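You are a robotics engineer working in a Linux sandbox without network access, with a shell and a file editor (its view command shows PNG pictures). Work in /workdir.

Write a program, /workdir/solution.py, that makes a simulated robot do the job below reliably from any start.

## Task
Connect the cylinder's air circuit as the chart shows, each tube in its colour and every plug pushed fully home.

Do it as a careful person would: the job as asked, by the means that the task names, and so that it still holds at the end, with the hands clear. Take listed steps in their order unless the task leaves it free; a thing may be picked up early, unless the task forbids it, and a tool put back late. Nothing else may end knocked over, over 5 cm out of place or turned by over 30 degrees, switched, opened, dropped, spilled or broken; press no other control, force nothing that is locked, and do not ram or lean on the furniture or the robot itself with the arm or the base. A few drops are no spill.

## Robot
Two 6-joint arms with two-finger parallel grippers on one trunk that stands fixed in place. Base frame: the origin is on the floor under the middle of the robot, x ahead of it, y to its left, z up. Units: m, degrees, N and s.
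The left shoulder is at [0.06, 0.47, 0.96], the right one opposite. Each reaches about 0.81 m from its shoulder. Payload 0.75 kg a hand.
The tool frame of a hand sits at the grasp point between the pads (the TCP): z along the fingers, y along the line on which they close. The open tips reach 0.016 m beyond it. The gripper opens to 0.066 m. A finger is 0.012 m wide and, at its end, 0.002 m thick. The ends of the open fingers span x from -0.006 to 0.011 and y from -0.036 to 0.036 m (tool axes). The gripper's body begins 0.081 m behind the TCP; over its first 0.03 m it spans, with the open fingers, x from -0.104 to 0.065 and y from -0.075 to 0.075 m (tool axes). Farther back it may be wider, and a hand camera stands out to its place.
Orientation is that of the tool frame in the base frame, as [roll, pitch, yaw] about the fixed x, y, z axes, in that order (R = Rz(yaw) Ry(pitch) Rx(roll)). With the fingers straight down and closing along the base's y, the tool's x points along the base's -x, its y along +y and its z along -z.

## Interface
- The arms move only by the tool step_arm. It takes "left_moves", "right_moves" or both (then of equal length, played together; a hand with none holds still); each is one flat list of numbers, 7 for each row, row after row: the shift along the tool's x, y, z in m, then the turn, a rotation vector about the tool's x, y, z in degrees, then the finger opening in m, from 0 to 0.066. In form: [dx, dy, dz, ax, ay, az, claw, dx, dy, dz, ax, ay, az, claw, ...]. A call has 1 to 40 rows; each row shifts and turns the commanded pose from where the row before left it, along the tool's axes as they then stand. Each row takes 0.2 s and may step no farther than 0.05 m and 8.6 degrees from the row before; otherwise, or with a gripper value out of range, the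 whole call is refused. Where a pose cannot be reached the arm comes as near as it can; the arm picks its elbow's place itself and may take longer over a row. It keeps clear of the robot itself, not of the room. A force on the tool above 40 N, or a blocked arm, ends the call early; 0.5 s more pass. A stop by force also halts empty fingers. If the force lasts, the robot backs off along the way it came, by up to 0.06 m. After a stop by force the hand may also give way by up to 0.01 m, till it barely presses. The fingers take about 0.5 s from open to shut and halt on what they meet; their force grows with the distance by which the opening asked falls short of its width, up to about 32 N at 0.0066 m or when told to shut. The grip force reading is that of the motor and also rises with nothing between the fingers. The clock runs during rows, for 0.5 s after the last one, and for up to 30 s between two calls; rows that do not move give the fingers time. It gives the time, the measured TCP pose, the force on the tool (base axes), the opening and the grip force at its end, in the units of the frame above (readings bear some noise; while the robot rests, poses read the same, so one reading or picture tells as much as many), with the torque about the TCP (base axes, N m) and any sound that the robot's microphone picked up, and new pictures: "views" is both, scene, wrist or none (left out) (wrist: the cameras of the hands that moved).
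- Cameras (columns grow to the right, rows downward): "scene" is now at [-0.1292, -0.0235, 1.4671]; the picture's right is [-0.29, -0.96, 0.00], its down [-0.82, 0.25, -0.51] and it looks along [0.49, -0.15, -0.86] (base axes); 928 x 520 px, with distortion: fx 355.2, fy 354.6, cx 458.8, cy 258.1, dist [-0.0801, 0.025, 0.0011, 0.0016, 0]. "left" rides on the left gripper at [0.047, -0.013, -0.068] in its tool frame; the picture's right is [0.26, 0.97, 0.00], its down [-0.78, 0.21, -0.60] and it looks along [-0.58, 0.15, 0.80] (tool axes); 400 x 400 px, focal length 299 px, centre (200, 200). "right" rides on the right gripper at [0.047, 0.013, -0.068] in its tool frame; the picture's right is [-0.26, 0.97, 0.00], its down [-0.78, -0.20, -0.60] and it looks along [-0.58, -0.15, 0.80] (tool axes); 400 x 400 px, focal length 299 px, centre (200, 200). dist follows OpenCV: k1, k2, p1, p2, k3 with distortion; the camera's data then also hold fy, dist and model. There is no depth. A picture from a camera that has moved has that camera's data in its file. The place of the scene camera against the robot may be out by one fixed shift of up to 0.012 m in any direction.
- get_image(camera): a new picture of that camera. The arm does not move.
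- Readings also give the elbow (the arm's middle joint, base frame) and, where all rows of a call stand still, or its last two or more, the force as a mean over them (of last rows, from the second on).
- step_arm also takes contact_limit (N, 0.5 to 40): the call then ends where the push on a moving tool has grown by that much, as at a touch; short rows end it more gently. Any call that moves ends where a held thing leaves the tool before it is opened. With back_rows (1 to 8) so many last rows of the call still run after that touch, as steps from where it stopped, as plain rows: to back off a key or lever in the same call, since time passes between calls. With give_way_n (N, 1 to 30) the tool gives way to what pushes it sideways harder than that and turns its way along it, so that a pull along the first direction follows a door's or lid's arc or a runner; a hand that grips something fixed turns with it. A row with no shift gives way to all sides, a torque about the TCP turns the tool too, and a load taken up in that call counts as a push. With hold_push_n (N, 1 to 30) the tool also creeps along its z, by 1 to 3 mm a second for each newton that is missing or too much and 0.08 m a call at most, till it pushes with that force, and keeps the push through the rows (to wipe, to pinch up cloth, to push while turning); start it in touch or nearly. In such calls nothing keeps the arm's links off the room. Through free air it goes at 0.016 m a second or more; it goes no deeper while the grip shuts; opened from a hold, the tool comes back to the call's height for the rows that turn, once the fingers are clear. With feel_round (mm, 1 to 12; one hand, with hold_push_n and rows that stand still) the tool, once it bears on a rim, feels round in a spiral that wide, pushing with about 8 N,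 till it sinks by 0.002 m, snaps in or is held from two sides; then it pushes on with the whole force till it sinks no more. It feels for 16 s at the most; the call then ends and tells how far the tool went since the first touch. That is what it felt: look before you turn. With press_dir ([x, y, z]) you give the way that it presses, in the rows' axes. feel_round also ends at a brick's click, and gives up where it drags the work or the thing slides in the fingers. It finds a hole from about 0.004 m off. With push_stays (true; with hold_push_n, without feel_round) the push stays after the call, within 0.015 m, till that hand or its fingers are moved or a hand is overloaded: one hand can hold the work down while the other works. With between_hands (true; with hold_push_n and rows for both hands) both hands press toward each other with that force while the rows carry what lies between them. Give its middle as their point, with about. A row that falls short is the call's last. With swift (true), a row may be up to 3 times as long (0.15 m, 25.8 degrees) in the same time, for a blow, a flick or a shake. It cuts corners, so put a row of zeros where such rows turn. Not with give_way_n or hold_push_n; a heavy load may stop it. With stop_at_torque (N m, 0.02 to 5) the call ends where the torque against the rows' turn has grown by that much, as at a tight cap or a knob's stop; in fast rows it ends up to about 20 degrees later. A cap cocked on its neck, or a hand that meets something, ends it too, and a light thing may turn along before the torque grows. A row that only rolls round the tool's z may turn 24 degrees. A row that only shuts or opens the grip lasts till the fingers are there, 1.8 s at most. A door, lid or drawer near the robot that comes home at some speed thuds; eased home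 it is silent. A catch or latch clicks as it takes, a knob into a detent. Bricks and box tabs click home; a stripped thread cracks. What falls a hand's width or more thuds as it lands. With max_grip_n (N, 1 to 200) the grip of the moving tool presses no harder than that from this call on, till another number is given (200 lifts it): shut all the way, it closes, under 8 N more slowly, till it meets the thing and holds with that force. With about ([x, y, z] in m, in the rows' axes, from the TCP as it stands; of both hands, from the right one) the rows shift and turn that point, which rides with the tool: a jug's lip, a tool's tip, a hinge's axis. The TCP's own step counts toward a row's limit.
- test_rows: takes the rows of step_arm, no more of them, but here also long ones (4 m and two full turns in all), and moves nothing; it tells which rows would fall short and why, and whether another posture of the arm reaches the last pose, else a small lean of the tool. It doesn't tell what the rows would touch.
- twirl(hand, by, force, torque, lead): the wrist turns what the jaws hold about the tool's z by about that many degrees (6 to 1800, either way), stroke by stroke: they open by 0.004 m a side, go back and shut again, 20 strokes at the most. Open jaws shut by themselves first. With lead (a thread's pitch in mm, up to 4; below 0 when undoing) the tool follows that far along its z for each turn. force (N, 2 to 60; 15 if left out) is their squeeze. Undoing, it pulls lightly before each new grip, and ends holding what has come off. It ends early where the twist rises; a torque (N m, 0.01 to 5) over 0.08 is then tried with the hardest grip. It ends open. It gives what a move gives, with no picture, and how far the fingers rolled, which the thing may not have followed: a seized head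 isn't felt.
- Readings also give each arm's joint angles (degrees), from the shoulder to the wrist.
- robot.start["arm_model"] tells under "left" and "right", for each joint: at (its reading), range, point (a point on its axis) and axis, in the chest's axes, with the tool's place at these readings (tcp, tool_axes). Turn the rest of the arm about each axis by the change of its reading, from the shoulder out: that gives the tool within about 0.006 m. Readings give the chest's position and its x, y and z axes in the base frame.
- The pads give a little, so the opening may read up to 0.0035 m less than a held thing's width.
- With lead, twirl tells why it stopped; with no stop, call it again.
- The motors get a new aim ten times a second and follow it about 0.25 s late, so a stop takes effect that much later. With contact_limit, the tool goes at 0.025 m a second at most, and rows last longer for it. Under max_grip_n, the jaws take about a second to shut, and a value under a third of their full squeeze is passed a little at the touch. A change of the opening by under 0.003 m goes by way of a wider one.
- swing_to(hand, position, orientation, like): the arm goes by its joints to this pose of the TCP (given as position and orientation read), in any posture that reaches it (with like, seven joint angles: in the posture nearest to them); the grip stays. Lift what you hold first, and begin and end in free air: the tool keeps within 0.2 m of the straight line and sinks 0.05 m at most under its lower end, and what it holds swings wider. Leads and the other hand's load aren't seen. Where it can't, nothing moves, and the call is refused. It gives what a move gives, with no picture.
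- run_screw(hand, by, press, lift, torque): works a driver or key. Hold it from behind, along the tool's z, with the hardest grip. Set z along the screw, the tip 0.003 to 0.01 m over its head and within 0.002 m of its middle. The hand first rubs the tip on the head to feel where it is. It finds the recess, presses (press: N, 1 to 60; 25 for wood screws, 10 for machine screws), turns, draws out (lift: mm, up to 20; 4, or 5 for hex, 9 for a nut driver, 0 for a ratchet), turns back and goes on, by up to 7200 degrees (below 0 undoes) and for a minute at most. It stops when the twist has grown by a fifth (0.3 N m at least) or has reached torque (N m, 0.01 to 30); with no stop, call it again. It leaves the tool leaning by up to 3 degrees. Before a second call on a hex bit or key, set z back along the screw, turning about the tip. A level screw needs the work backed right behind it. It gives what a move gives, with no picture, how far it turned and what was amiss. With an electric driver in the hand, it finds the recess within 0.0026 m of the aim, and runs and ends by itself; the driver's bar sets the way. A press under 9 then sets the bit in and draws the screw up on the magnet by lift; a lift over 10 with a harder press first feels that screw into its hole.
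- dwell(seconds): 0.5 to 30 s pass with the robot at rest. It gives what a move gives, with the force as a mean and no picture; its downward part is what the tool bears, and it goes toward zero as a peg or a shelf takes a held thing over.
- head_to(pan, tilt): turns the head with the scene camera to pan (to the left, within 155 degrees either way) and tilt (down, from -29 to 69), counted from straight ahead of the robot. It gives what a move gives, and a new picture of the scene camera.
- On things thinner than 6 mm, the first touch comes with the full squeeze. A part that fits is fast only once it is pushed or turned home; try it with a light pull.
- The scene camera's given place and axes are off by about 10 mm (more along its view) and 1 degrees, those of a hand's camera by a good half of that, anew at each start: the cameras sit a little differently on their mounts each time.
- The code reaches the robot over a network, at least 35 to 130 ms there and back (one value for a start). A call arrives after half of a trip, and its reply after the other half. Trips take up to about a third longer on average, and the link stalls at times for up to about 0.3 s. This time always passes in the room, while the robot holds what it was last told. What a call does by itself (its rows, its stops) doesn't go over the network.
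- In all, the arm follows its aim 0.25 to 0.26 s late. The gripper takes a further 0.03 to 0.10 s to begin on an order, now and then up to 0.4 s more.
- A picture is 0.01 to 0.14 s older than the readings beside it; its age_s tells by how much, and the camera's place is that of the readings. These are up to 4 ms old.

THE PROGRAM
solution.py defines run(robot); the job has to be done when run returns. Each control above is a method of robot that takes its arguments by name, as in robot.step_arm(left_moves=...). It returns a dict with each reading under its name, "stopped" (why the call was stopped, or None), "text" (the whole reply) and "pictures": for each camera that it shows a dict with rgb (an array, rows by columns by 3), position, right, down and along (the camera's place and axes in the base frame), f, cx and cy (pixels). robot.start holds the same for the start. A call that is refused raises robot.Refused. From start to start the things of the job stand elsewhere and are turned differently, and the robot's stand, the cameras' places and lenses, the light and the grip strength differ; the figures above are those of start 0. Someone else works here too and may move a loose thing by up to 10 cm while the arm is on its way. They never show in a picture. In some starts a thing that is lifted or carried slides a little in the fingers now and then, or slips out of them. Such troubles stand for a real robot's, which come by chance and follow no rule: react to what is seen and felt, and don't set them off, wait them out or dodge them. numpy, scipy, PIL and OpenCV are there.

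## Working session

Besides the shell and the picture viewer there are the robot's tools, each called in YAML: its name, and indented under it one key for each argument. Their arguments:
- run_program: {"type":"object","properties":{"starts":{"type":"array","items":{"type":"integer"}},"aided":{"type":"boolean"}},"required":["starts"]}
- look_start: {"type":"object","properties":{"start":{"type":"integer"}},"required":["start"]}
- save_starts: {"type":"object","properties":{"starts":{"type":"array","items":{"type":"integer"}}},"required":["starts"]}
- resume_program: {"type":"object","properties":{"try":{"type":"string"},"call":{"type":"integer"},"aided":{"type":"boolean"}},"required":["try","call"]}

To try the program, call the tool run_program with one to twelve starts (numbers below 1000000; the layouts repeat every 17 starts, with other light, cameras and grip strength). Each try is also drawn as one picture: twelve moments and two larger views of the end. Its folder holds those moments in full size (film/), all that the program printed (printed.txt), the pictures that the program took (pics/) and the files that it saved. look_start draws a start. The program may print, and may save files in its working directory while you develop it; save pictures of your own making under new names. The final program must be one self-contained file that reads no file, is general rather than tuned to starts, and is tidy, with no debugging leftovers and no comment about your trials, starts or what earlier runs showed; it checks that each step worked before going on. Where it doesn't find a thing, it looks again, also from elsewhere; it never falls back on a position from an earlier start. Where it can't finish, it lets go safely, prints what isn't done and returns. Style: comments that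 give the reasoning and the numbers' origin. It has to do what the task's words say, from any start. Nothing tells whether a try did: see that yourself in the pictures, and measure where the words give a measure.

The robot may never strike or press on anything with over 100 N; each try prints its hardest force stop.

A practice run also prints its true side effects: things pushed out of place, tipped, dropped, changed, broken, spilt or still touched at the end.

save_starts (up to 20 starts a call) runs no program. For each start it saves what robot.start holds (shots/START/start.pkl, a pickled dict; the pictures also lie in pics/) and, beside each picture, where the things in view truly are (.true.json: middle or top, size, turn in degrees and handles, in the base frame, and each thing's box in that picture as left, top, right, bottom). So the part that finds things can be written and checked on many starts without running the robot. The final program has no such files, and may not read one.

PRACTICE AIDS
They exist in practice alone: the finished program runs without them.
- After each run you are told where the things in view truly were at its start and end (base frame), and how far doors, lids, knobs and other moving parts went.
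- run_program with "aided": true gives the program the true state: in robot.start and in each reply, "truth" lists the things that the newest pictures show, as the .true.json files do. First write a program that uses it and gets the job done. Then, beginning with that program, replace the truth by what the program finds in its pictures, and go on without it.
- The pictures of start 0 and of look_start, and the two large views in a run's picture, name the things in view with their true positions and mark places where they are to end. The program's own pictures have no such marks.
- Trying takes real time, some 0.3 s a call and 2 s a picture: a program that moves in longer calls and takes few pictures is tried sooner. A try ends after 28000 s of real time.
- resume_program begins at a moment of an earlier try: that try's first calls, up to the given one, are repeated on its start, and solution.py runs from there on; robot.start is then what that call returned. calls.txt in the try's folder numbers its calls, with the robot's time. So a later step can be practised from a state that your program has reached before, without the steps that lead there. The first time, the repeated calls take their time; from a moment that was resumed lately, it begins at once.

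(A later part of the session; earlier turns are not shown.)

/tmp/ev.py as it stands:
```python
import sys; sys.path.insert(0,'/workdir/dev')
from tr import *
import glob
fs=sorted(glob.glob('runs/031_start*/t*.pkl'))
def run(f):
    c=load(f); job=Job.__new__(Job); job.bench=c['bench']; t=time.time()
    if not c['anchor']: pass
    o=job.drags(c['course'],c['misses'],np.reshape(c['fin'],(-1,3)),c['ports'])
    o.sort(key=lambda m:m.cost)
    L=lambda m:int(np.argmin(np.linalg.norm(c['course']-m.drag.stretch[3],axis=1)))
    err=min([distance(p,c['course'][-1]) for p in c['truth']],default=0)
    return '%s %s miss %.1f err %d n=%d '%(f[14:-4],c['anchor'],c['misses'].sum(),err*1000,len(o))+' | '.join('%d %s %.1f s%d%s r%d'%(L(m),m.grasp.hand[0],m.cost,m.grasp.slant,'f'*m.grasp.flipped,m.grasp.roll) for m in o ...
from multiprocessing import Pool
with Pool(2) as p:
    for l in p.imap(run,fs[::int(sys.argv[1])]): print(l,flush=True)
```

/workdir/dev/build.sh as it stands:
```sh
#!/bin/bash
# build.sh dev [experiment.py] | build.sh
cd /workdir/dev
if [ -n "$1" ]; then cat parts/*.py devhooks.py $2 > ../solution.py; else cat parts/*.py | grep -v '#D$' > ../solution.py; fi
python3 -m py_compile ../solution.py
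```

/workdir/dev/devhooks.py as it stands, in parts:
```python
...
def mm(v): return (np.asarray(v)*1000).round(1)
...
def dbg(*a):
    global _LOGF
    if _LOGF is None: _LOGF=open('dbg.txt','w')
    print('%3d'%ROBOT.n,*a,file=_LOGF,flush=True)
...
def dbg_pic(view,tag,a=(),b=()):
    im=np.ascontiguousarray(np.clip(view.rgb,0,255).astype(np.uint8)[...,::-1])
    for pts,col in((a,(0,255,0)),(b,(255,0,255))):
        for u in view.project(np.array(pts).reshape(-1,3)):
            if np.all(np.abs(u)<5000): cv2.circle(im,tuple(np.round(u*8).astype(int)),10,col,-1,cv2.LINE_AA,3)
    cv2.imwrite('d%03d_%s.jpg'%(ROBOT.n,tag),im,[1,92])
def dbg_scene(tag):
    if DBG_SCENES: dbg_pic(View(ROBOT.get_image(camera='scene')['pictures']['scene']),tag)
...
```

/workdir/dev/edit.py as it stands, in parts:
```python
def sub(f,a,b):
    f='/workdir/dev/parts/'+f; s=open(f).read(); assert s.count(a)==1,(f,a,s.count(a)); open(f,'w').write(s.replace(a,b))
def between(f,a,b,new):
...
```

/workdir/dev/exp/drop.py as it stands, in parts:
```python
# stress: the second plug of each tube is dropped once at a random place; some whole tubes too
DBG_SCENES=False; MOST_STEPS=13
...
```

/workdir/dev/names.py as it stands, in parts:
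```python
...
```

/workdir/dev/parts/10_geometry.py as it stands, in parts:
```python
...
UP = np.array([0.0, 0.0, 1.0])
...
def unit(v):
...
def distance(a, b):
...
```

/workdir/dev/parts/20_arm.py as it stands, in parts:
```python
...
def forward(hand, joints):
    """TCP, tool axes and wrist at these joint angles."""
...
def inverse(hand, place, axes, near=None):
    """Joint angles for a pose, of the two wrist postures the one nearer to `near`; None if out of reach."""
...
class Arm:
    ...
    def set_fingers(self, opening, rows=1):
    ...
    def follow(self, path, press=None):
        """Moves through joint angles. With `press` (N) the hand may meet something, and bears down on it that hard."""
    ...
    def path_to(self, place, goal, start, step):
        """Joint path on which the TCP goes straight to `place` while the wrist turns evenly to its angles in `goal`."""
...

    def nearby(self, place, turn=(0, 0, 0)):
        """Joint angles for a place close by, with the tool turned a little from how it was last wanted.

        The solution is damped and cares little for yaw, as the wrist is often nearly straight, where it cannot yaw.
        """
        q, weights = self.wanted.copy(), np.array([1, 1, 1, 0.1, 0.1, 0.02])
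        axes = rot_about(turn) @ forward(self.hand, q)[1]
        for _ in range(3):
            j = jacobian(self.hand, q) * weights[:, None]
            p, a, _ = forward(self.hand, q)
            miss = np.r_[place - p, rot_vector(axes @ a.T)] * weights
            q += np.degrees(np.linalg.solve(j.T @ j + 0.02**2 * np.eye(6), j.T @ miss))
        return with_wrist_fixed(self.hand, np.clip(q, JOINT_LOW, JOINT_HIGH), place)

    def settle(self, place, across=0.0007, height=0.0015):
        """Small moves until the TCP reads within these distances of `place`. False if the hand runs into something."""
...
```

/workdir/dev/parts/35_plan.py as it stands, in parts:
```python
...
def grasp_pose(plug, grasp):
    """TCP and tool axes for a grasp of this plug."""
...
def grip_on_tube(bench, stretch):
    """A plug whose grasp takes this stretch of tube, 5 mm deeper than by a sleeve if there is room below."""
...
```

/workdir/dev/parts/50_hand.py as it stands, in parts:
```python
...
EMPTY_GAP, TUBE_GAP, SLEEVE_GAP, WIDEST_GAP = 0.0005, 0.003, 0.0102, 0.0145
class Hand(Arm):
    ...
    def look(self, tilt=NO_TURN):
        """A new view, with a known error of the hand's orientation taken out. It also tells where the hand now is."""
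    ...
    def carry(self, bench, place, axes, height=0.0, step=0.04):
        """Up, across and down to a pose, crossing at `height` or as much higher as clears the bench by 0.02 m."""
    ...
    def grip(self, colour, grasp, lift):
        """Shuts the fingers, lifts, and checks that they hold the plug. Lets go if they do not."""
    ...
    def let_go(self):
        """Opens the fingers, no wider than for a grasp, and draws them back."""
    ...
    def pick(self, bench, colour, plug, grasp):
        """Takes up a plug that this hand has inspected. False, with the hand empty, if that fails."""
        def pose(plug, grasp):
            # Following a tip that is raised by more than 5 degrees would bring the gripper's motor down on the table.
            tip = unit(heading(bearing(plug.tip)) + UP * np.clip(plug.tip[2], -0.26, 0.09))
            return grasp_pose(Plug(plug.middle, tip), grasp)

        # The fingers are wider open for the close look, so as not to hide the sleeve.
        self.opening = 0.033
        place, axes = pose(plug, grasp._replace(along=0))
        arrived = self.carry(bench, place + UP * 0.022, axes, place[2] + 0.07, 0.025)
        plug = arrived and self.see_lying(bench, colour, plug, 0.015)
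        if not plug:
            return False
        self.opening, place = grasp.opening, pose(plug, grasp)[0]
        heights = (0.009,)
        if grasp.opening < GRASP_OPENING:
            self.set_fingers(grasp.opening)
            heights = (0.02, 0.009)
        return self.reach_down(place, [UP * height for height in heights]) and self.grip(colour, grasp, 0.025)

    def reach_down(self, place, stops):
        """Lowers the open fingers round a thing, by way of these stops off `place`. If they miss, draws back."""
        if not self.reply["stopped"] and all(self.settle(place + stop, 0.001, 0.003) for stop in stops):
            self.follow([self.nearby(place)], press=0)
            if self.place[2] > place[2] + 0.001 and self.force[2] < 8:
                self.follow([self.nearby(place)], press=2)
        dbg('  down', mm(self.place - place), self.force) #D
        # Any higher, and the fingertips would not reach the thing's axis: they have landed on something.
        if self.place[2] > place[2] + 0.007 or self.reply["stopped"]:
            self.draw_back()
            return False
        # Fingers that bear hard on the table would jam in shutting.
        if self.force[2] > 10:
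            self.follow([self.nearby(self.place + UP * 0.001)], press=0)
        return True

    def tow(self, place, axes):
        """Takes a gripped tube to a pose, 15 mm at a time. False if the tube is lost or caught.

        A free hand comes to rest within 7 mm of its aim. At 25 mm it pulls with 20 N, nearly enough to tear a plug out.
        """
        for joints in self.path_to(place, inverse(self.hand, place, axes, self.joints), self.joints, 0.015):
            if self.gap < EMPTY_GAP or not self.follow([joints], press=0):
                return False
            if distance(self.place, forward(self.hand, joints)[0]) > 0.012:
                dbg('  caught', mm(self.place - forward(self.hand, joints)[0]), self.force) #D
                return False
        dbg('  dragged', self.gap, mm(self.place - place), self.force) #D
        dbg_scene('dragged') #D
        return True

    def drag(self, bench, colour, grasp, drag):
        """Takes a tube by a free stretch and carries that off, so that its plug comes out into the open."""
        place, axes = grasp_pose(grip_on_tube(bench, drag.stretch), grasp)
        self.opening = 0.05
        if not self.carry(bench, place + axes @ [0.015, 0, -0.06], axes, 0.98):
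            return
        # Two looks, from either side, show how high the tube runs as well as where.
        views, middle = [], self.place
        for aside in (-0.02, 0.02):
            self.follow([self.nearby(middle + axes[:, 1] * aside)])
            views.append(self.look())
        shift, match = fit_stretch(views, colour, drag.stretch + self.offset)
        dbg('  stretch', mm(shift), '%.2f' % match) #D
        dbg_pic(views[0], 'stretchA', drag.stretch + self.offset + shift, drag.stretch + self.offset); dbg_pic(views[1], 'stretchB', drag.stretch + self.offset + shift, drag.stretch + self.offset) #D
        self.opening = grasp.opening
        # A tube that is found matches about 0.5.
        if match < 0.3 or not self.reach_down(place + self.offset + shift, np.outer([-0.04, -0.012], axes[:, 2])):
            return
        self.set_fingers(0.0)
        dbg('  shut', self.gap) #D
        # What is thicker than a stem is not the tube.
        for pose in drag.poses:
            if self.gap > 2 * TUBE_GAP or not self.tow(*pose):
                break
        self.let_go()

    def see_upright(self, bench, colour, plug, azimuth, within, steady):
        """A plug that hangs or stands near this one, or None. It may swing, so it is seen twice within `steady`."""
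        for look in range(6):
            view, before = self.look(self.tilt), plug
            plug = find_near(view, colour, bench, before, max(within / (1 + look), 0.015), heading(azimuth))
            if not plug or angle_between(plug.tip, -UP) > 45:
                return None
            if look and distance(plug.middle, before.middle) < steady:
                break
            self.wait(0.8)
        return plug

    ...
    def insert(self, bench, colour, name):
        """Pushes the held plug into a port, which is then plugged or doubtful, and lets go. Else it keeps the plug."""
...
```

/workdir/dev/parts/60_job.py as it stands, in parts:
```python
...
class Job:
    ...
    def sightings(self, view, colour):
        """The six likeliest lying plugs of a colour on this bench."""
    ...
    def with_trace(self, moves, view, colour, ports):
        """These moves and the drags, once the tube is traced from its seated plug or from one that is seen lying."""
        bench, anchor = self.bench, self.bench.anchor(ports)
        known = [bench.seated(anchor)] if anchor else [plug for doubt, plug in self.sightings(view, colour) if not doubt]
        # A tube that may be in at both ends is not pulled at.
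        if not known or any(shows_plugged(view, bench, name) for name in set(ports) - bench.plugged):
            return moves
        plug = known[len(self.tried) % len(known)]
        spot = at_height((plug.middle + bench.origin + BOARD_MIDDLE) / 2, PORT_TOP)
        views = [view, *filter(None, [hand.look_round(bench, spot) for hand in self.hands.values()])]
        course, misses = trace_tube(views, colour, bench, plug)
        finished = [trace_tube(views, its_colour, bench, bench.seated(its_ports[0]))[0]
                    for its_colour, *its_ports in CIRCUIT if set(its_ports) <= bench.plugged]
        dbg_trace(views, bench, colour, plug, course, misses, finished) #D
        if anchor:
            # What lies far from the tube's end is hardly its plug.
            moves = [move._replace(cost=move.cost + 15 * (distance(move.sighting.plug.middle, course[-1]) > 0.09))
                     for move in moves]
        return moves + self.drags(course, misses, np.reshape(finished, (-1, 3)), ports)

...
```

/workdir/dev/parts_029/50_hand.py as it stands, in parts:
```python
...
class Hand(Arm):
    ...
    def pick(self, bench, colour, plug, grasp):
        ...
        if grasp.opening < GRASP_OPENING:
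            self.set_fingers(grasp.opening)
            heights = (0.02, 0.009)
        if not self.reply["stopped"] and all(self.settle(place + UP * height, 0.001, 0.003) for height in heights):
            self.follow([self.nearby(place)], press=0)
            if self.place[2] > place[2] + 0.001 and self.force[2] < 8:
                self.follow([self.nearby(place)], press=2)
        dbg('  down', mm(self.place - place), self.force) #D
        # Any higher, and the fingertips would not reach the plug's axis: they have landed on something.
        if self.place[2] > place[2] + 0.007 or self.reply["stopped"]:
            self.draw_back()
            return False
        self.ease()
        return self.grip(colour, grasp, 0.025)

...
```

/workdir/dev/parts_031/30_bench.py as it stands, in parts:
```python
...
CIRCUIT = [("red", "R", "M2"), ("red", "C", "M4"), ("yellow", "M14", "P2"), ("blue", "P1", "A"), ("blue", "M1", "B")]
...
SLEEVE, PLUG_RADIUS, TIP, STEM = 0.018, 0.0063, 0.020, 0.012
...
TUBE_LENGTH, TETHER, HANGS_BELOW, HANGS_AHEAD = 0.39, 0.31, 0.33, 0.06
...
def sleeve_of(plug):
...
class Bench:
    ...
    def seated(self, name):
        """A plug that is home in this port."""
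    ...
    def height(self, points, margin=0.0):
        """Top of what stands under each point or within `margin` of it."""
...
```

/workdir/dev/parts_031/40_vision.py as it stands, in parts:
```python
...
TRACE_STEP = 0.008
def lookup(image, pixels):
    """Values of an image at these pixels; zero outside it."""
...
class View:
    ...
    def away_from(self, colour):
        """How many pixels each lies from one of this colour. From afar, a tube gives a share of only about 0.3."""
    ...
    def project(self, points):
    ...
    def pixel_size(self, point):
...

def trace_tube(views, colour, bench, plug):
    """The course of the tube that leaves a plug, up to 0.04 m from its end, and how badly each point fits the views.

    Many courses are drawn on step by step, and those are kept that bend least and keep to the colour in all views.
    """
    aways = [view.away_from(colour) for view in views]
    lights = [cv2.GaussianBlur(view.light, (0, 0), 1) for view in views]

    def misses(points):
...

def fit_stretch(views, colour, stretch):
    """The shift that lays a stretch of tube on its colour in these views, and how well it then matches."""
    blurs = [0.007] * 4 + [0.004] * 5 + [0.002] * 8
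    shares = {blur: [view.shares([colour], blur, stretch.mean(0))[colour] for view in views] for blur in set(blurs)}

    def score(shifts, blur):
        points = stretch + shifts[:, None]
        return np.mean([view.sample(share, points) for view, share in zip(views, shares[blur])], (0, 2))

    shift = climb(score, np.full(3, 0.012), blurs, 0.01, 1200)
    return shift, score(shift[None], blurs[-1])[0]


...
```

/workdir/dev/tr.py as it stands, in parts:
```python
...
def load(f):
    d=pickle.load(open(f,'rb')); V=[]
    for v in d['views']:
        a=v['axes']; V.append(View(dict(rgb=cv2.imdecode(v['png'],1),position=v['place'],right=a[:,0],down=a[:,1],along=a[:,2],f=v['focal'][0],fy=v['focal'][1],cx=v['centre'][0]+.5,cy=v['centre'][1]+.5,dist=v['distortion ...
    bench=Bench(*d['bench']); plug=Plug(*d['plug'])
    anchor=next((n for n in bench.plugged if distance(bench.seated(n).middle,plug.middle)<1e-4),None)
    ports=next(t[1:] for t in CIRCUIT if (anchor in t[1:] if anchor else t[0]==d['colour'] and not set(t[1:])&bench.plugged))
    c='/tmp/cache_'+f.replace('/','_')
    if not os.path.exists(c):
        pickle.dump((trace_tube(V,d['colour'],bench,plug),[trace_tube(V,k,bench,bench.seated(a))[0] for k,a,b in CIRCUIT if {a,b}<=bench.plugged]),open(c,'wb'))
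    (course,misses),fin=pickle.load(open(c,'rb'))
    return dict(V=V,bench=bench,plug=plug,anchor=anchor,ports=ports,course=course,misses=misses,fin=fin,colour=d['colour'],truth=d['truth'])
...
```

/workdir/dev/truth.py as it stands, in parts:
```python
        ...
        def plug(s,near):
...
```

View /tmp/m.png

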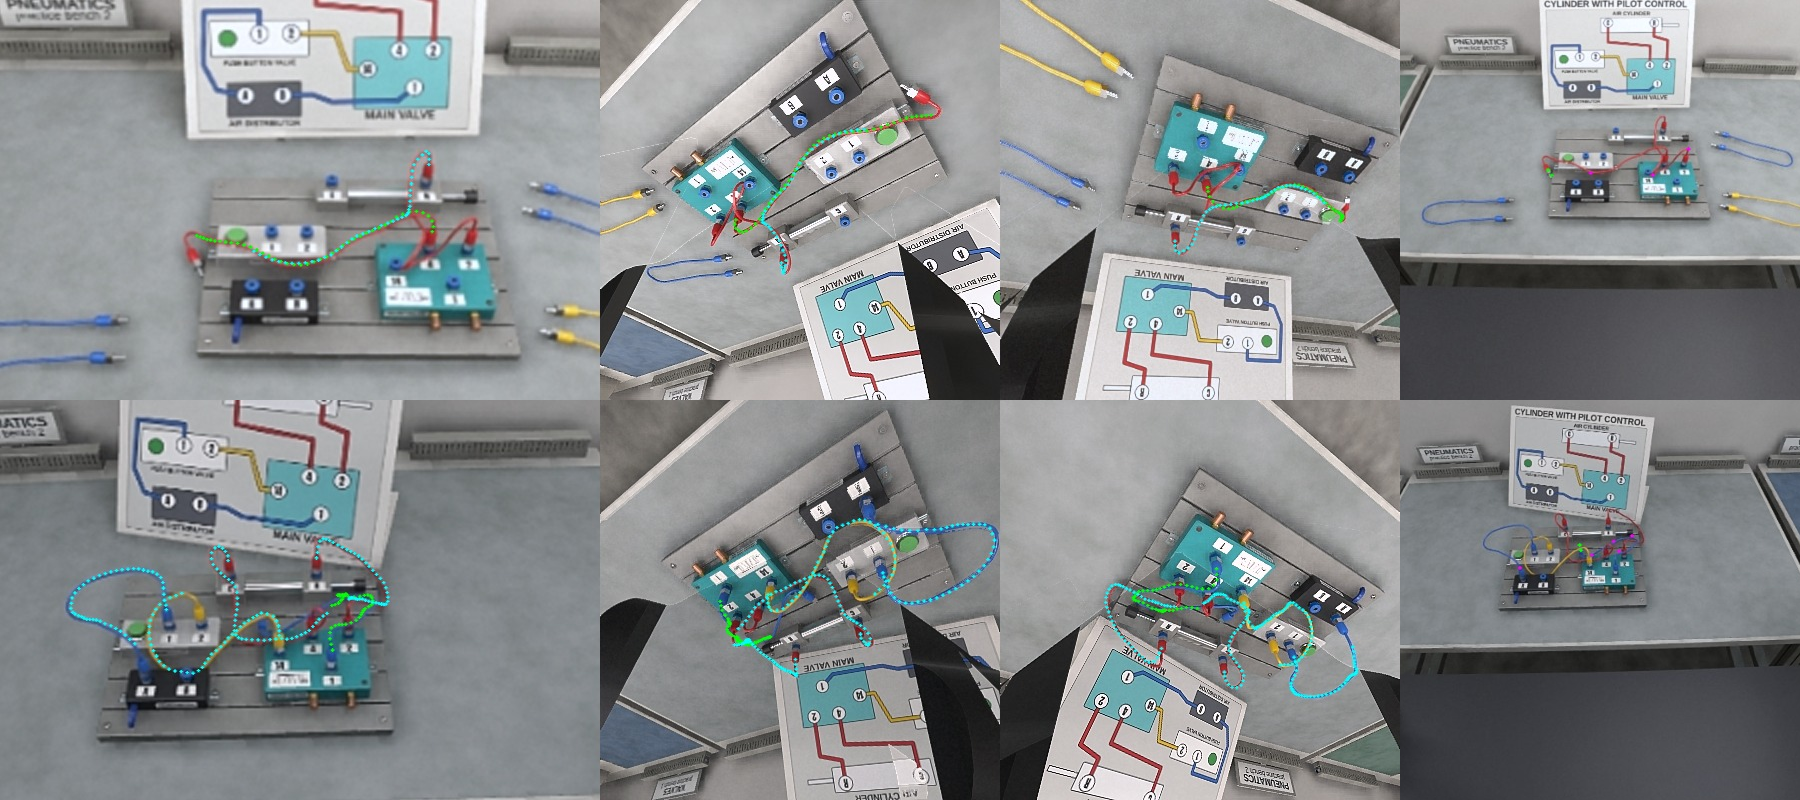

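```bash
cd /workdir && python3 - <<'E'
import sys; sys.path.insert(0,'/workdir/dev')
from edit import *
between('40_vision.py','def trace_tube(','def fit_stretch(','''def trace_tube(views, colour, bench, plug, port=None):
    """The course of the tube that leaves a plug, up to 0.04 m from its end, and how badly each point fits the views.

    Many courses are drawn on step by step, and those are kept that bend least and keep to the colour in all views.
    If the tube is known to end at a `port`, they also have to keep within reach of that.
    """
    aways = [view.away_from(colour) for view in views]
    lights = [cv2.GaussianBlur(view.light, (0, 0), 1) for view in views]

    def misses(points):
        """Each view that shows a point counts up to 1, at 7 mm off the colour. It takes two to fix a point."""
        total, seen = 0, 0
        for view, away, light in zip(views, aways, lights):
            pixels = view.project(points)
            shown = lookup(light, pixels) > 50
            total += shown * np.minimum(lookup(away, pixels) * view.pixel_size(points) / 0.007, 1)
            seen += shown
        return total + 0.4 * np.maximum(2 - seen, 0) ** 2

    random, tries, kept = np.random.default_rng(0), 24, 1500
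    courses, costs = (plug.middle - np.outer([SLEEVE - TRACE_STEP, SLEEVE], plug.tip))[None], np.zeros(1)
    for step in range(int((TUBE_LENGTH - 0.04) / TRACE_STEP)):
        before = unit(courses[:, -1] - courses[:, -2])[:, None]
        ahead = unit(before + random.normal(0, 0.3, (len(courses), tries, 3)))
        points = courses[:, -1:] + ahead * TRACE_STEP
        costs = (costs[:, None] + misses(points) + 1.5 * ((ahead - before) ** 2).sum(2)).ravel()
        best = np.argsort(costs)[:8 * kept]
        courses, costs = courses[best // tries], costs[best]
        points, ahead = points.reshape(-1, 3)[best], ahead.reshape(-1, 3)[best]
        # A tube neither enters the bench nor runs back along itself.
        costs += 2 * (points[:, 2] < bench.height(points) - 0.003)
        costs += 0.7 * (np.linalg.norm(courses[:, :-2] - points[:, None], axis=2) < 0.012).any(1)
        if port:
            to_go = np.linalg.norm(points - sleeve_of(bench.seated(port)), axis=1)
            costs += 2 * (to_go > TUBE_LENGTH - step * TRACE_STEP)
        # Of the courses that end within 3 mm and head the same way, only the best goes on.
        order = np.argsort(costs)
        firsts = np.unique(np.round(np.c_[points / 0.003, ahead * 1.5])[order], axis=0, return_index=True)[1]
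        best = order[np.sort(firsts)[:kept]]
        courses, costs = np.concatenate([courses[best], points[best, None]], 1), costs[best]
    return courses[0, 1:], misses(courses[0, 1:])


''')
sub('60_job.py','''        finished = [trace_tube(views, its_colour, bench, bench.seated(its_ports[0]))[0]
                    for its_colour, *its_ports in CIRCUIT if set(its_ports) <= bench.plugged]
''','''        finished = [trace_tube(views, its_colour, bench, bench.seated(first), second)[0]
                    for its_colour, first, second in CIRCUIT if {first, second} <= bench.plugged]
''')
sub('60_job.py','''        known = [bench.seated(anchor)] if anchor else [plug for doubt, plug in self.sightings(view, colour) if not doubt]
''','''        known = [bench.seated(anchor)] if anchor else [s.plug for s in self.sightings(view, colour) if not s.doubt]
''')
between('50_hand.py','    def tow(self','    def see_upright(','''    def drag(self, bench, colour, grasp, drag):
        """Takes a tube by a free stretch and carries that off, so that its plug comes out into the open."""
        place, axes = grasp_pose(grip_on_tube(bench, drag.stretch), grasp)
        self.opening = 0.05
        if not self.carry(bench, place + axes @ [0.015, 0, -0.06], axes, 0.98):
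            return
        # Two looks, from either side, show how high the tube runs as well as where.
        views, middle = [], self.place
        for aside in (-0.02, 0.02):
            self.follow([self.nearby(middle + axes[:, 1] * aside)])
            views.append(self.look())
        shift, match = fit_stretch(views, colour, drag.stretch + self.offset)
        dbg('  stretch', mm(shift), '%.2f' % match) #D
        dbg_pic(views[0], 'stretchA', drag.stretch + self.offset + shift, drag.stretch + self.offset); dbg_pic(views[1], 'stretchB', drag.stretch + self.offset + shift, drag.stretch + self.offset) #D
        self.opening, place = grasp.opening, place + self.offset + shift
        # A tube that is found matches about 0.5.
        if match < 0.3 or not self.settle(place - axes[:, 2] * 0.04, 0.001, 0.003):
            return
        # Its height is still unsure by 10 mm, so the fingers may meet the bench first. They then ease off.
        if not self.creep(self.nearby(place), 0.004, 0.005):
            self.follow([self.nearby(self.place + UP * 0.001)], press=0)
        dbg('  down', mm(self.place - place), self.force) #D
        self.set_fingers(0.0)
        dbg('  shut', self.gap) #D
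        for pose in drag.poses:
            # A tube that is caught holds the hand back. At 25 mm that is a pull of 20 N, which may tear a plug out.
            holds = EMPTY_GAP < self.gap < 2 * TUBE_GAP
            if not (holds and self.creep(inverse(self.hand, *pose, self.joints), 0.015, 0.012)):
                dbg('  caught', self.gap, mm(self.place - forward(self.hand, self.wanted)[0]), self.force) #D
                break
            dbg('  dragged', self.gap, mm(self.place - pose[0]), self.force) #D
            dbg_scene('dragged') #D
        self.let_go()

''')
sub('20_arm.py','''    def nearby(self, place''','''    def creep(self, joints, step, lag):
        """Straight to these joint angles, halting after each `step`. False once the hand is held back by `lag`."""
        return all(self.follow([q], press=0) and distance(self.place, forward(self.hand, q)[0]) < lag
                   for q in self.path_to(forward(self.hand, joints)[0], joints, self.joints, step))

    def nearby(self, place''')
# reach_down now serves the plug alone
between('50_hand.py','''        return self.reach_down(place, [UP''','''            self.follow([self.nearby(place)], press=0)''','''        return self.reach_down(place, heights) and self.grip(colour, grasp, 0.025)

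    def reach_down(self, place, heights):
        """Lowers the open fingers round a plug, halting at these heights over `place`. If they miss, draws back."""
        if not self.reply["stopped"] and all(self.settle(place + UP * height, 0.001, 0.003) for height in heights):
''')
sub('50_hand.py',"reach the thing's axis","reach the plug's axis")
E
sed -i "s/bench.seated(a))\[0\]/bench.seated(a),b)[0]/; s#/tmp/cache_#/tmp/cache2_#" dev/tr.py
sed -i "s#fs=sorted(glob.glob('runs/031_start\*/t\*.pkl'))#fs=sorted(glob.glob('runs/032_start*/t*.pkl'))#" /tmp/ev.py; sed -n '/def pick/,/def drag/p' dev/parts/50_hand.py; time OMP_NUM_THREADS=1 python3 /tmp/ev.py 3
```

```text
    def pick(self, bench, colour, plug, grasp):
        """Takes up a plug that this hand has inspected. False, with the hand empty, if that fails."""
        def pose(plug, grasp):
            # Following a tip that is raised by more than 5 degrees would bring the gripper's motor down on the table.
            tip = unit(heading(bearing(plug.tip)) + UP * np.clip(plug.tip[2], -0.26, 0.09))
            return grasp_pose(Plug(plug.middle, tip), grasp)

        # The fingers are wider open for the close look, so as not to hide the sleeve.
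        self.opening = 0.033
        place, axes = pose(plug, grasp._replace(along=0))
        arrived = self.carry(bench, place + UP * 0.022, axes, place[2] + 0.07, 0.025)
        plug = arrived and self.see_lying(bench, colour, plug, 0.015)
        if not plug:
            return False
        self.opening, place = grasp.opening, pose(plug, grasp)[0]
        heights = (0.009,)
        if grasp.opening < GRASP_OPENING:
            self.set_fingers(grasp.opening)
            heights = (0.02, 0.009)
        return self.reach_down(place, heights) and self.grip(colour, grasp, 0.025)

    def reach_down(self, place, heights):
        """Lowers the open fingers round a plug, halting at these heights over `place`. If they miss, draws back."""
        if not self.reply["stopped"] and all(self.settle(place + UP * height, 0.001, 0.003) for height in heights):
            self.follow([self.nearby(place)], press=0)
            if self.place[2] > place[2] + 0.001 and self.force[2] < 8:
                self.follow([self.nearby(place)], press=2)
        dbg('  down', mm(self.place - place), self.force) #D
        # Any higher, and the fingertips would not reach the plug's axis: they have landed on something.
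        if self.place[2] > place[2] + 0.007 or self.reply["stopped"]:
            self.draw_back()
            return False
        # Fingers that bear hard on the table would jam in shutting.
        if self.force[2] > 10:
            self.follow([self.nearby(self.place + UP * 0.001)], press=0)
        return True

    def drag(self, bench, colour, grasp, drag):
114/t0129 R miss 2.6 err 28 n=7 39 r 12.4 s90 r0 | 27 r 14.3 s90 r0 | 30 r 15.1 s90 r0 2s
114/t0682 M1 miss 1.8 err 129 n=2 24 r 15.7 s75 r0 | 27 r 19.6 s45 r0 3s
114/t0835 M1 miss 1.1 err 51 n=9 36 r 12.1 s90f r0 | 33 r 12.7 s90f r0 | 30 r 13.3 s90f r0 1s
114/t0938 M1 miss 3.0 err 40 n=9 27 r 13.6 s90f r0 | 24 r 14.2 s90 r0 | 30 r 14.8 s75f r0 1s
114/t1079 M1 miss 1.1 err 34 n=8 39 r 11.6 s90 r0 | 36 r 12.1 s90 r0 | 33 r 12.8 s90 r0 1s
120/t0578 M14 miss 1.2 err 47 n=4 30 r 17.5 s75 r-15 | 27 r 17.8 s105 r-15 | 21 r 19.5 s60f r0 2s
120/t0874 R miss 3.7 err 56 n=4 39 r 14.7 s60 r0 | 36 r 17.5 s45f r0 | 30 r 19.5 s75 r15 2s
120/t1098 M2 miss 4.0 err 97 n=7 21 r 15.0 s90 r0 | 24 r 15.1 s90f r-15 | 36 r 16.0 s90 r-15 1s
120/t1331 C miss 1.2 err 43 n=0  1s
129/t0286 C miss 1.4 err 42 n=0  2s
129/t0450 C miss 0.4 err 46 n=2 33 l 16.9 s75f r0 | 39 l 17.1 s60f r0 2s
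129/t0734 P2 miss 1.1 err 41 n=2 24 l 21.9 s60 r45 | 15 l 22.2 s60 r15 2s
129/t1023 M1 miss 4.1 err 67 n=0  1s
129/t1123 M1 miss 4.2 err 66 n=0  1s
129/t1225 M1 miss 4.7 err 67 n=0  1s
129/t1347 M1 miss 2.4 err 68 n=0  1s
132/t0393 M4 miss 0.1 err 42 n=4 30 r 14.3 s75 r-15 | 21 r 16.1 s75f r-15 | 18 r 17.6 s75 r-15 1s
132/t0485 M4 miss 0.7 err 42 n=6 30 r 13.8 s75 r0 | 27 r 14.2 s90f r-15 | 24 r 14.9 s90f r-15 1s
132/t0583 M4 miss 0.2 err 42 n=5 30 r 13.6 s75f r0 | 18 r 16.0 s90 r-15 | 24 r 16.5 s75f r-15 1s
132/t0807 M14 miss 3.5 err 29 n=7 33 r 14.8 s90 r0 | 30 r 16.1 s90 r-15 | 36 r 16.3 s75 r0 1s
132/t0984 M14 miss 4.7 err 55 n=5 24 r 20.2 s90 r0 | 27 r 22.7 s45 r0 | 15 r 23.2 s90 r0 1s
132/t1438 M1 miss 2.9 err 21 n=9 36 r 13.8 s105 r0 | 30 r 14.2 s90 r0 | 33 r 15.2 s90 r0 1s
real	1m38.349s
user	2m55.665s
sys	0m9.513s
```

```bash
cd /workdir && grep -nE -B7 -A2 "heard: .*pop" runs/032_start120/dbg.txt | grep -v "shift" | cut -c1-210
```

```text
291-744   near 1.28 0.59 [-0.3 -3.3  6.1] yaw -98->-102 pitch 12
292-747   down [-3.4 -2.7 -1.2] [5.6 4.  7.1]
293-750   held 0.55 gap 0.0120 ahead -9.5 deep 7.4 y -0.1 slant 66 side -2
294-752   held 0.29 gap 0.0120 ahead -9.6 deep 6.5 y 0.1 slant 66 side -1
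295-752   held 0.28 gap 0.0120 ahead -10.1 deep 4.5 y -0.6 slant 64 side -5
296-754   held 0.29 gap 0.0120 ahead -10.1 deep 1.0 y -0.5 slant 67 side -1
297-754   held 0.29 gap 0.0120 ahead -10.1 deep 0.9 y -0.5 slant 67 side -1
298:755    heard: pop
299-756   held 0.44 gap 0.0120 ahead -9.4 deep 6.9 y -0.2 slant 68 side -2
300-756   port P2 0.59 [-2.4  0.8  0.2] tip [-22.9 -12.3  17.8] tilt [-4.8 -8.3]
--
412-1012 scene red 0.0 (74,-8) 29; 0.0 (139,-41) -160; 31.9 (102,-89) 119; 8.2 (140,77) -130; 10.2 (201,-142) -40; 0.0 (264,195) 0;
413-1014 scene red 6.6 (118,-65) 100; 7.1 (201,-33) 119; 0.0 (226,-73) -59; 20.9 (200,-129) -59; 21.9 (171,-100) 90; 27.5 (268,56) 40;
414-1017 MOVE red plug in right M4 12.3 ('right', 55, False, -10, 0, 0, 0.026, 0.003) [118.6 -65.3  -6.7] None
415-1019   near 1.03 0.32 [  15.9   49.6 -146.5] yaw 100->50 pitch -23
416-1019   grasp ('right', 55, False, 10, 0, 0, 0.026, 0.003)
417-1021   near 1.10 0.29 [-22.9 -17.3 -60. ] yaw 50->-130 pitch -39
418-1027   down [ 2.  -0.1  6.2] [-8.4 -7.7 10.3]
419:1030    heard: pop
420-1031   held 0.20 gap 0.0137 ahead -3.1 deep -5.2 y -2.0 slant 62 side 4
421-1031   held 0.18 gap 0.0137 ahead -4.0 deep 5.8 y 2.2 slant 40 side 33
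--
554-1360 scene yellow 0.0 (-5,-189) -140; 25.5 (33,21) 100; 30.5 (87,-52) 20; 30.7 (31,-116) 150;
555-1360 MOVE yellow plug in right P2 6.2 ('right', 64, False, 20, -8, 0, 0.026, 0.003) [  -5.6 -189.   -44.7] None
556-1362   near 1.18 0.47 [-1.1  0.4 -1.1] yaw -140->-138 pitch 0
557-1362   grasp ('right', 64, False, 20, -8, 0, 0.026, 0.003)
558-1364   near 1.20 0.53 [-0.2 -1.2 -0.8] yaw -138->-140 pitch 1
559-1369   down [0.5 0.4 1.2] [-0.3  0.1  9. ]
560-1372   held 0.51 gap 0.0113 ahead 8.4 deep 4.3 y -0.2 slant 65 side 0
561:1373    heard: pop
562-1374   held 0.40 gap 0.0113 ahead 8.4 deep 4.4 y -0.4 slant 62 side 0
563-1374   port P2 0.82 [-0.9  1.6  2.3] tip [-10.2 -33.8  23.2] tilt [-10.  -10.8]
--
596-1433   bear 12 0 [ 1.4  0.3 -0.1] [-6.6 -1.9 18.9]
597-1434   bear 12 9 [ 2.9  0.8 -0.3] [-6.2 -0.  17.7]
598-1435   bear 15 9 [ 3.   0.9 -0.5] [-11.7  -4.1  20.9]
599-1436   bear 18 9 [ 2.2  0.7 -0.8] [ 1.6  2.3 26.7]
600-1437   pull 3 2.2 [-13.3  -3.3  -7.5]
601-1438   pull 6 2.9 [ 1.1 -0.2 -6.7]
602-1439   pull 9 7.0 [-2.4 -0.4 -5.7]
603:1440    heard: pop
604-1440   pull 12 49.4 [ 0.6  0.4 -2.5]
605-1443   held 0.47 gap 0.0115 ahead 3.1 deep 5.0 y 1.0 slant 62 side 0
--
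648-1498   pull 6 23.5 [ 3.1  1.7 -3.1]
649-1502   held 0.39 gap 0.0115 ahead 1.7 deep 6.9 y 0.4 slant 82 side 0
650-1502   port P2 0.34 [ 1.2 -2.2  0.1] tip [-37.   50.8  22.2] tilt [-14.5  20.4]
651-1502   put down (array([  0., 290.]), -115) 0.0115
652-1503 !! step_arm t 2517.5 stopped: stopped in row 32 (left hand): the arm was blocked; the commanded pose is now the measured one [([0.4926, 0.215, 1.0706], [3.2, -4.8, -2.4], [22.7, 13.9, 0.0, 74.5, 21.2, 
653-1503   put down (array([  0., 290.]), -115) 0.0115
654-1504 !! step_arm t 2519.5 stopped: stopped in row 7 (left hand): the arm was blocked; the commanded pose is now the measured one [([0.5011, 0.253, 1.105], [4.3, -1.8, 2.7], [13.4, 15.0, 0.0, 68.8, 33.3, 81.
655:1504    heard: pop
656-1505    heard: thud
657-1510 chart 0.44 [276.  96. -51.] -6 M14 0.00 M1 0.20 M4 0.76 M2* 0.79 C* 0.81 R* 0.81 P2 0.01 P1 0.16 B 0.29 A 0.33
```

```bash
cd /workdir && dev/build.sh dev exp/drop.py && python3 dev/names.py
```

```text
undefined set() unused {'dbg_seated', 'M14S', 'dbg_touch', 'snap', 'plugs', 'said', '__getattr__', 'LOG', 'dump_pics'}
```

run_program:
  starts: [114,132,125,116]
  aided: true

```text
start 114: the program ran to its end; ended at 2004 s after 1191 calls; force stops 0; side effects: none; picture: runs/033_start114/film.png
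truly, at the start (base frame, m): blue air tube middle [0.266, 0.315, 0.743]; blue tube plug middle [0.292, 0.206, 0.746], turned 27.0 degrees; blue tube plug middle [0.338, 0.229, 0.746], turned 27.0 degrees; blue air tube middle [0.455, -0.367, 0.743]; blue tube plug middle [0.472, -0.256, 0.746], turned -22.0 degrees; blue tube plug middle [0.52, -0.276, 0.746], turned -22.0 degrees; yellow air tube middle [0.263, -0.383, 0.743]; yellow tube plug middle [0.271, -0.271, 0.746], turned -17.0 degrees; yellow tube plug middle [0.321, -0.286, 0.746], turned -17.0 degrees; red air tube middle [0.528, 0.34, 0.743]; red tube plug middle [0.488, 0.236, 0.746], turned -8.0 degrees; red tube plug middle [0.539, 0.229, 0.746], turned -8.0 degrees; red air tube middle [0.42, 0.312, 0.743]; red tube plug middle [0.395, 0.203, 0.746], turned 0.0 degrees; red tube plug middle [0.447, 0.203, 0.746], turned 0.0 degrees; circuit chart middle [0.705, -0.016, 0.873], turned -84.0 degrees
truly, at the end (base frame, m): blue air tube middle [0.428, 0.116, 0.804]; blue tube plug middle [0.346, 0.091, 0.8], turned 94.0 degrees; blue tube plug middle [0.431, 0.07, 0.799], turned 167.0 degrees; blue air tube middle [0.41, -0.14, 0.803]; blue tube plug middle [0.492, -0.087, 0.763], turned 33.0 degrees; blue tube plug middle [0.355, -0.137, 0.799], turned -2.0 degrees; yellow air tube middle [0.433, -0.036, 0.804]; yellow tube plug middle [0.381, -0.074, 0.799], turned 119.0 degrees; yellow tube plug middle [0.431, 0.028, 0.799], turned -35.0 degrees; red air tube middle [0.47, -0.021, 0.817]; red tube plug middle [0.521, -0.005, 0.8], turned 169.0 degrees; red tube plug middle [0.407, -0.116, 0.799], turned -99.0 degrees; red air tube middle [0.458, -0.099, 0.799]; red tube plug middle [0.408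, -0.162, 0.799], turned -61.0 degrees; red tube plug middle [0.521, -0.125, 0.8], turned 84.0 degrees
Not done: the blue tube between M1 and B.

start 132: the program ran to its end; ended at 1587 s after 938 calls; force stops 0; side effects: none; picture: runs/033_start132/film.png
truly, at the start (base frame, m): blue air tube middle [0.397, 0.308, 0.743]; blue tube plug middle [0.377, 0.199, 0.746], turned 2.0 degrees; blue tube plug middle [0.428, 0.201, 0.746], turned 5.0 degrees; blue air tube middle [0.594, -0.437, 0.743]; blue tube plug middle [0.609, -0.326, 0.746], turned -21.0 degrees; blue tube plug middle [0.658, -0.345, 0.746], turned -21.0 degrees; yellow air tube middle [0.404, -0.419, 0.743]; yellow tube plug middle [0.413, -0.308, 0.746], turned -18.0 degrees; yellow tube plug middle [0.463, -0.324, 0.746], turned -18.0 degrees; red air tube middle [0.563, 0.292, 0.743]; red tube plug middle [0.602, 0.187, 0.746], turned 34.0 degrees; red tube plug middle [0.645, 0.216, 0.746], turned 34.0 degrees; red air tube middle [0.476, 0.253, 0.743]; red tube plug middle [0.485, 0.141, 0.746], turned 16.0 degrees; red tube plug middle [0.534, 0.157, 0.746], turned 19.0 degrees
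truly, at the end (base frame, m): blue air tube middle [0.52, 0.024, 0.805]; blue tube plug middle [0.531, 0.02, 0.799], turned 160.0 degrees; blue tube plug middle [0.446, 0.04, 0.799], turned -34.0 degrees; blue air tube middle [0.47, -0.125, 0.818]; blue tube plug middle [0.446, -0.01, 0.799], turned 67.0 degrees; blue tube plug middle [0.455, -0.188, 0.799], turned 78.0 degrees; yellow air tube middle [0.519, -0.13, 0.846]; yellow tube plug middle [0.481, -0.124, 0.799], turned 85.0 degrees; yellow tube plug middle [0.531, -0.022, 0.799], turned 151.0 degrees; red air tube middle [0.542, -0.137, 0.818]; red tube plug middle [0.621, -0.055, 0.799], turned 88.0 degrees; red tube plug middle [0.507, -0.166, 0.799], turned 39.0 degrees; red air tube middle [0.567, -0.23, 0.799]; red tube plug middle [0.621, -0.175, 0.8], turned -111.0 degrees; red tube plug middle [0.507, -0.212, 0.799], turned -114.0 degrees

start 125: the program ran to its end; ended at 1982 s after 1299 calls; force stops 3, the hardest at 48 N; side effects: none; picture: runs/033_start125/film.png
truly, at the start (base frame, m): blue air tube middle [0.346, 0.346, 0.744]; blue tube plug middle [0.295, 0.247, 0.746], turned -15.0 degrees; blue tube plug middle [0.346, 0.233, 0.747], turned -11.0 degrees; blue air tube middle [0.53, -0.425, 0.743]; blue tube plug middle [0.488, -0.321, 0.746], turned 8.0 degrees; blue tube plug middle [0.54, -0.313, 0.746], turned 8.0 degrees; yellow air tube middle [0.39, -0.395, 0.743]; yellow tube plug middle [0.387, -0.283, 0.746], turned -12.0 degrees; yellow tube plug middle [0.438, -0.294, 0.746], turned -12.0 degrees; red air tube middle [0.481, 0.316, 0.743]; red tube plug middle [0.526, 0.213, 0.746], turned 36.0 degrees; red tube plug middle [0.567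, 0.244, 0.746], turned 36.0 degrees; red air tube middle [0.387, 0.314, 0.744]; red tube plug middle [0.427, 0.206, 0.746], turned 29.0 degrees; red tube plug middle [0.466, 0.238, 0.746], turned 30.0 degrees
truly, at the end (base frame, m): blue air tube middle [0.41, 0.11, 0.824]; blue tube plug middle [0.346, 0.09, 0.799], turned -170.0 degrees; blue tube plug middle [0.431, 0.07, 0.799], turned -180.0 degrees; blue air tube middle [0.387, -0.083, 0.854]; blue tube plug middle [0.355, -0.138, 0.799], turned 78.0 degrees; blue tube plug middle [0.346, 0.04, 0.799], turned -143.0 degrees; yellow air tube middle [0.401, -0.113, 0.817]; yellow tube plug middle [0.423, -0.153, 0.791], turned -109.0 degrees; yellow tube plug middle [0.381, -0.074, 0.8], turned 93.0 degrees; red air tube middle [0.459, -0.11, 0.836]; red tube plug middle [0.521, -0.005, 0.802], turned 151.0 degrees; red tube plug middle [0.407, -0.116, 0.801], turned -80.0 degrees; red air tube middle [0.477, -0.158, 0.795]; red tube plug middle [0.407, -0.162, 0.799], turned 105.0 degrees; red tube plug middle [0.521, -0.125, 0.799], turned 96.0 degrees
Not done: the yellow tube between M14 and P2.

start 116: the program ran to its end; ended at 2123 s after 1288 calls; force stops 1, the hardest at 40 N; side effects: none; picture: runs/033_start116/film.png
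truly, at the start (base frame, m): blue air tube middle [0.317, 0.313, 0.743]; blue tube plug middle [0.331, 0.202, 0.746], turned 21.0 degrees; blue tube plug middle [0.38, 0.221, 0.746], turned 21.0 degrees; blue air tube middle [0.596, -0.419, 0.743]; blue tube plug middle [0.517, -0.339, 0.746], turned 31.0 degrees; blue tube plug middle [0.561, -0.312, 0.746], turned 31.0 degrees; yellow air tube middle [0.353, -0.387, 0.743]; yellow tube plug middle [0.312, -0.283, 0.746], turned 8.0 degrees; yellow tube plug middle [0.363, -0.276, 0.746], turned 8.0 degrees; red air tube middle [0.57, 0.318, 0.743]; red tube plug middle [0.544, 0.209, 0.746], turned 0.0 degrees; red tube plug middle [0.596, 0.208, 0.746], turned 0.0 degrees; red air tube middle [0.492, 0.328, 0.743]; red tube plug middle [0.448, 0.225, 0.746], turned -10.0 degrees; red tube plug middle [0.499, 0.216, 0.746], turned -10.0 degrees; circuit chart middle [0.758, 0.07, 0.873], turned -96.0 degrees
truly, at the end (base frame, m): blue air tube middle [0.478, 0.12, 0.802]; blue tube plug middle [0.396, 0.09, 0.799], turned 141.0 degrees; blue tube plug middle [0.481, 0.07, 0.799], turned 170.0 degrees; blue air tube middle [0.424, -0.091, 0.83]; blue tube plug middle [0.396, 0.04, 0.799], turned 33.0 degrees; blue tube plug middle [0.405, -0.138, 0.799], turned 74.0 degrees; yellow air tube middle [0.439, -0.146, 0.831]; yellow tube plug middle [0.431, -0.074, 0.799], turned 89.0 degrees; yellow tube plug middle [0.417, -0.15, 0.788], turned -21.0 degrees; red air tube middle [0.464, -0.107, 0.846]; red tube plug middle [0.457, -0.161, 0.799], turned 56.0 degrees; red tube plug middle [0.571, -0.125, 0.799], turned -34.0 degrees; red air tube middle [0.529, -0.06, 0.821]; red tube plug middle [0.571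, -0.005, 0.799], turned -24.0 degrees; red tube plug middle [0.457, -0.116, 0.799], turned -52.0 degrees
Not done: the yellow tube between M14 and P2.
```

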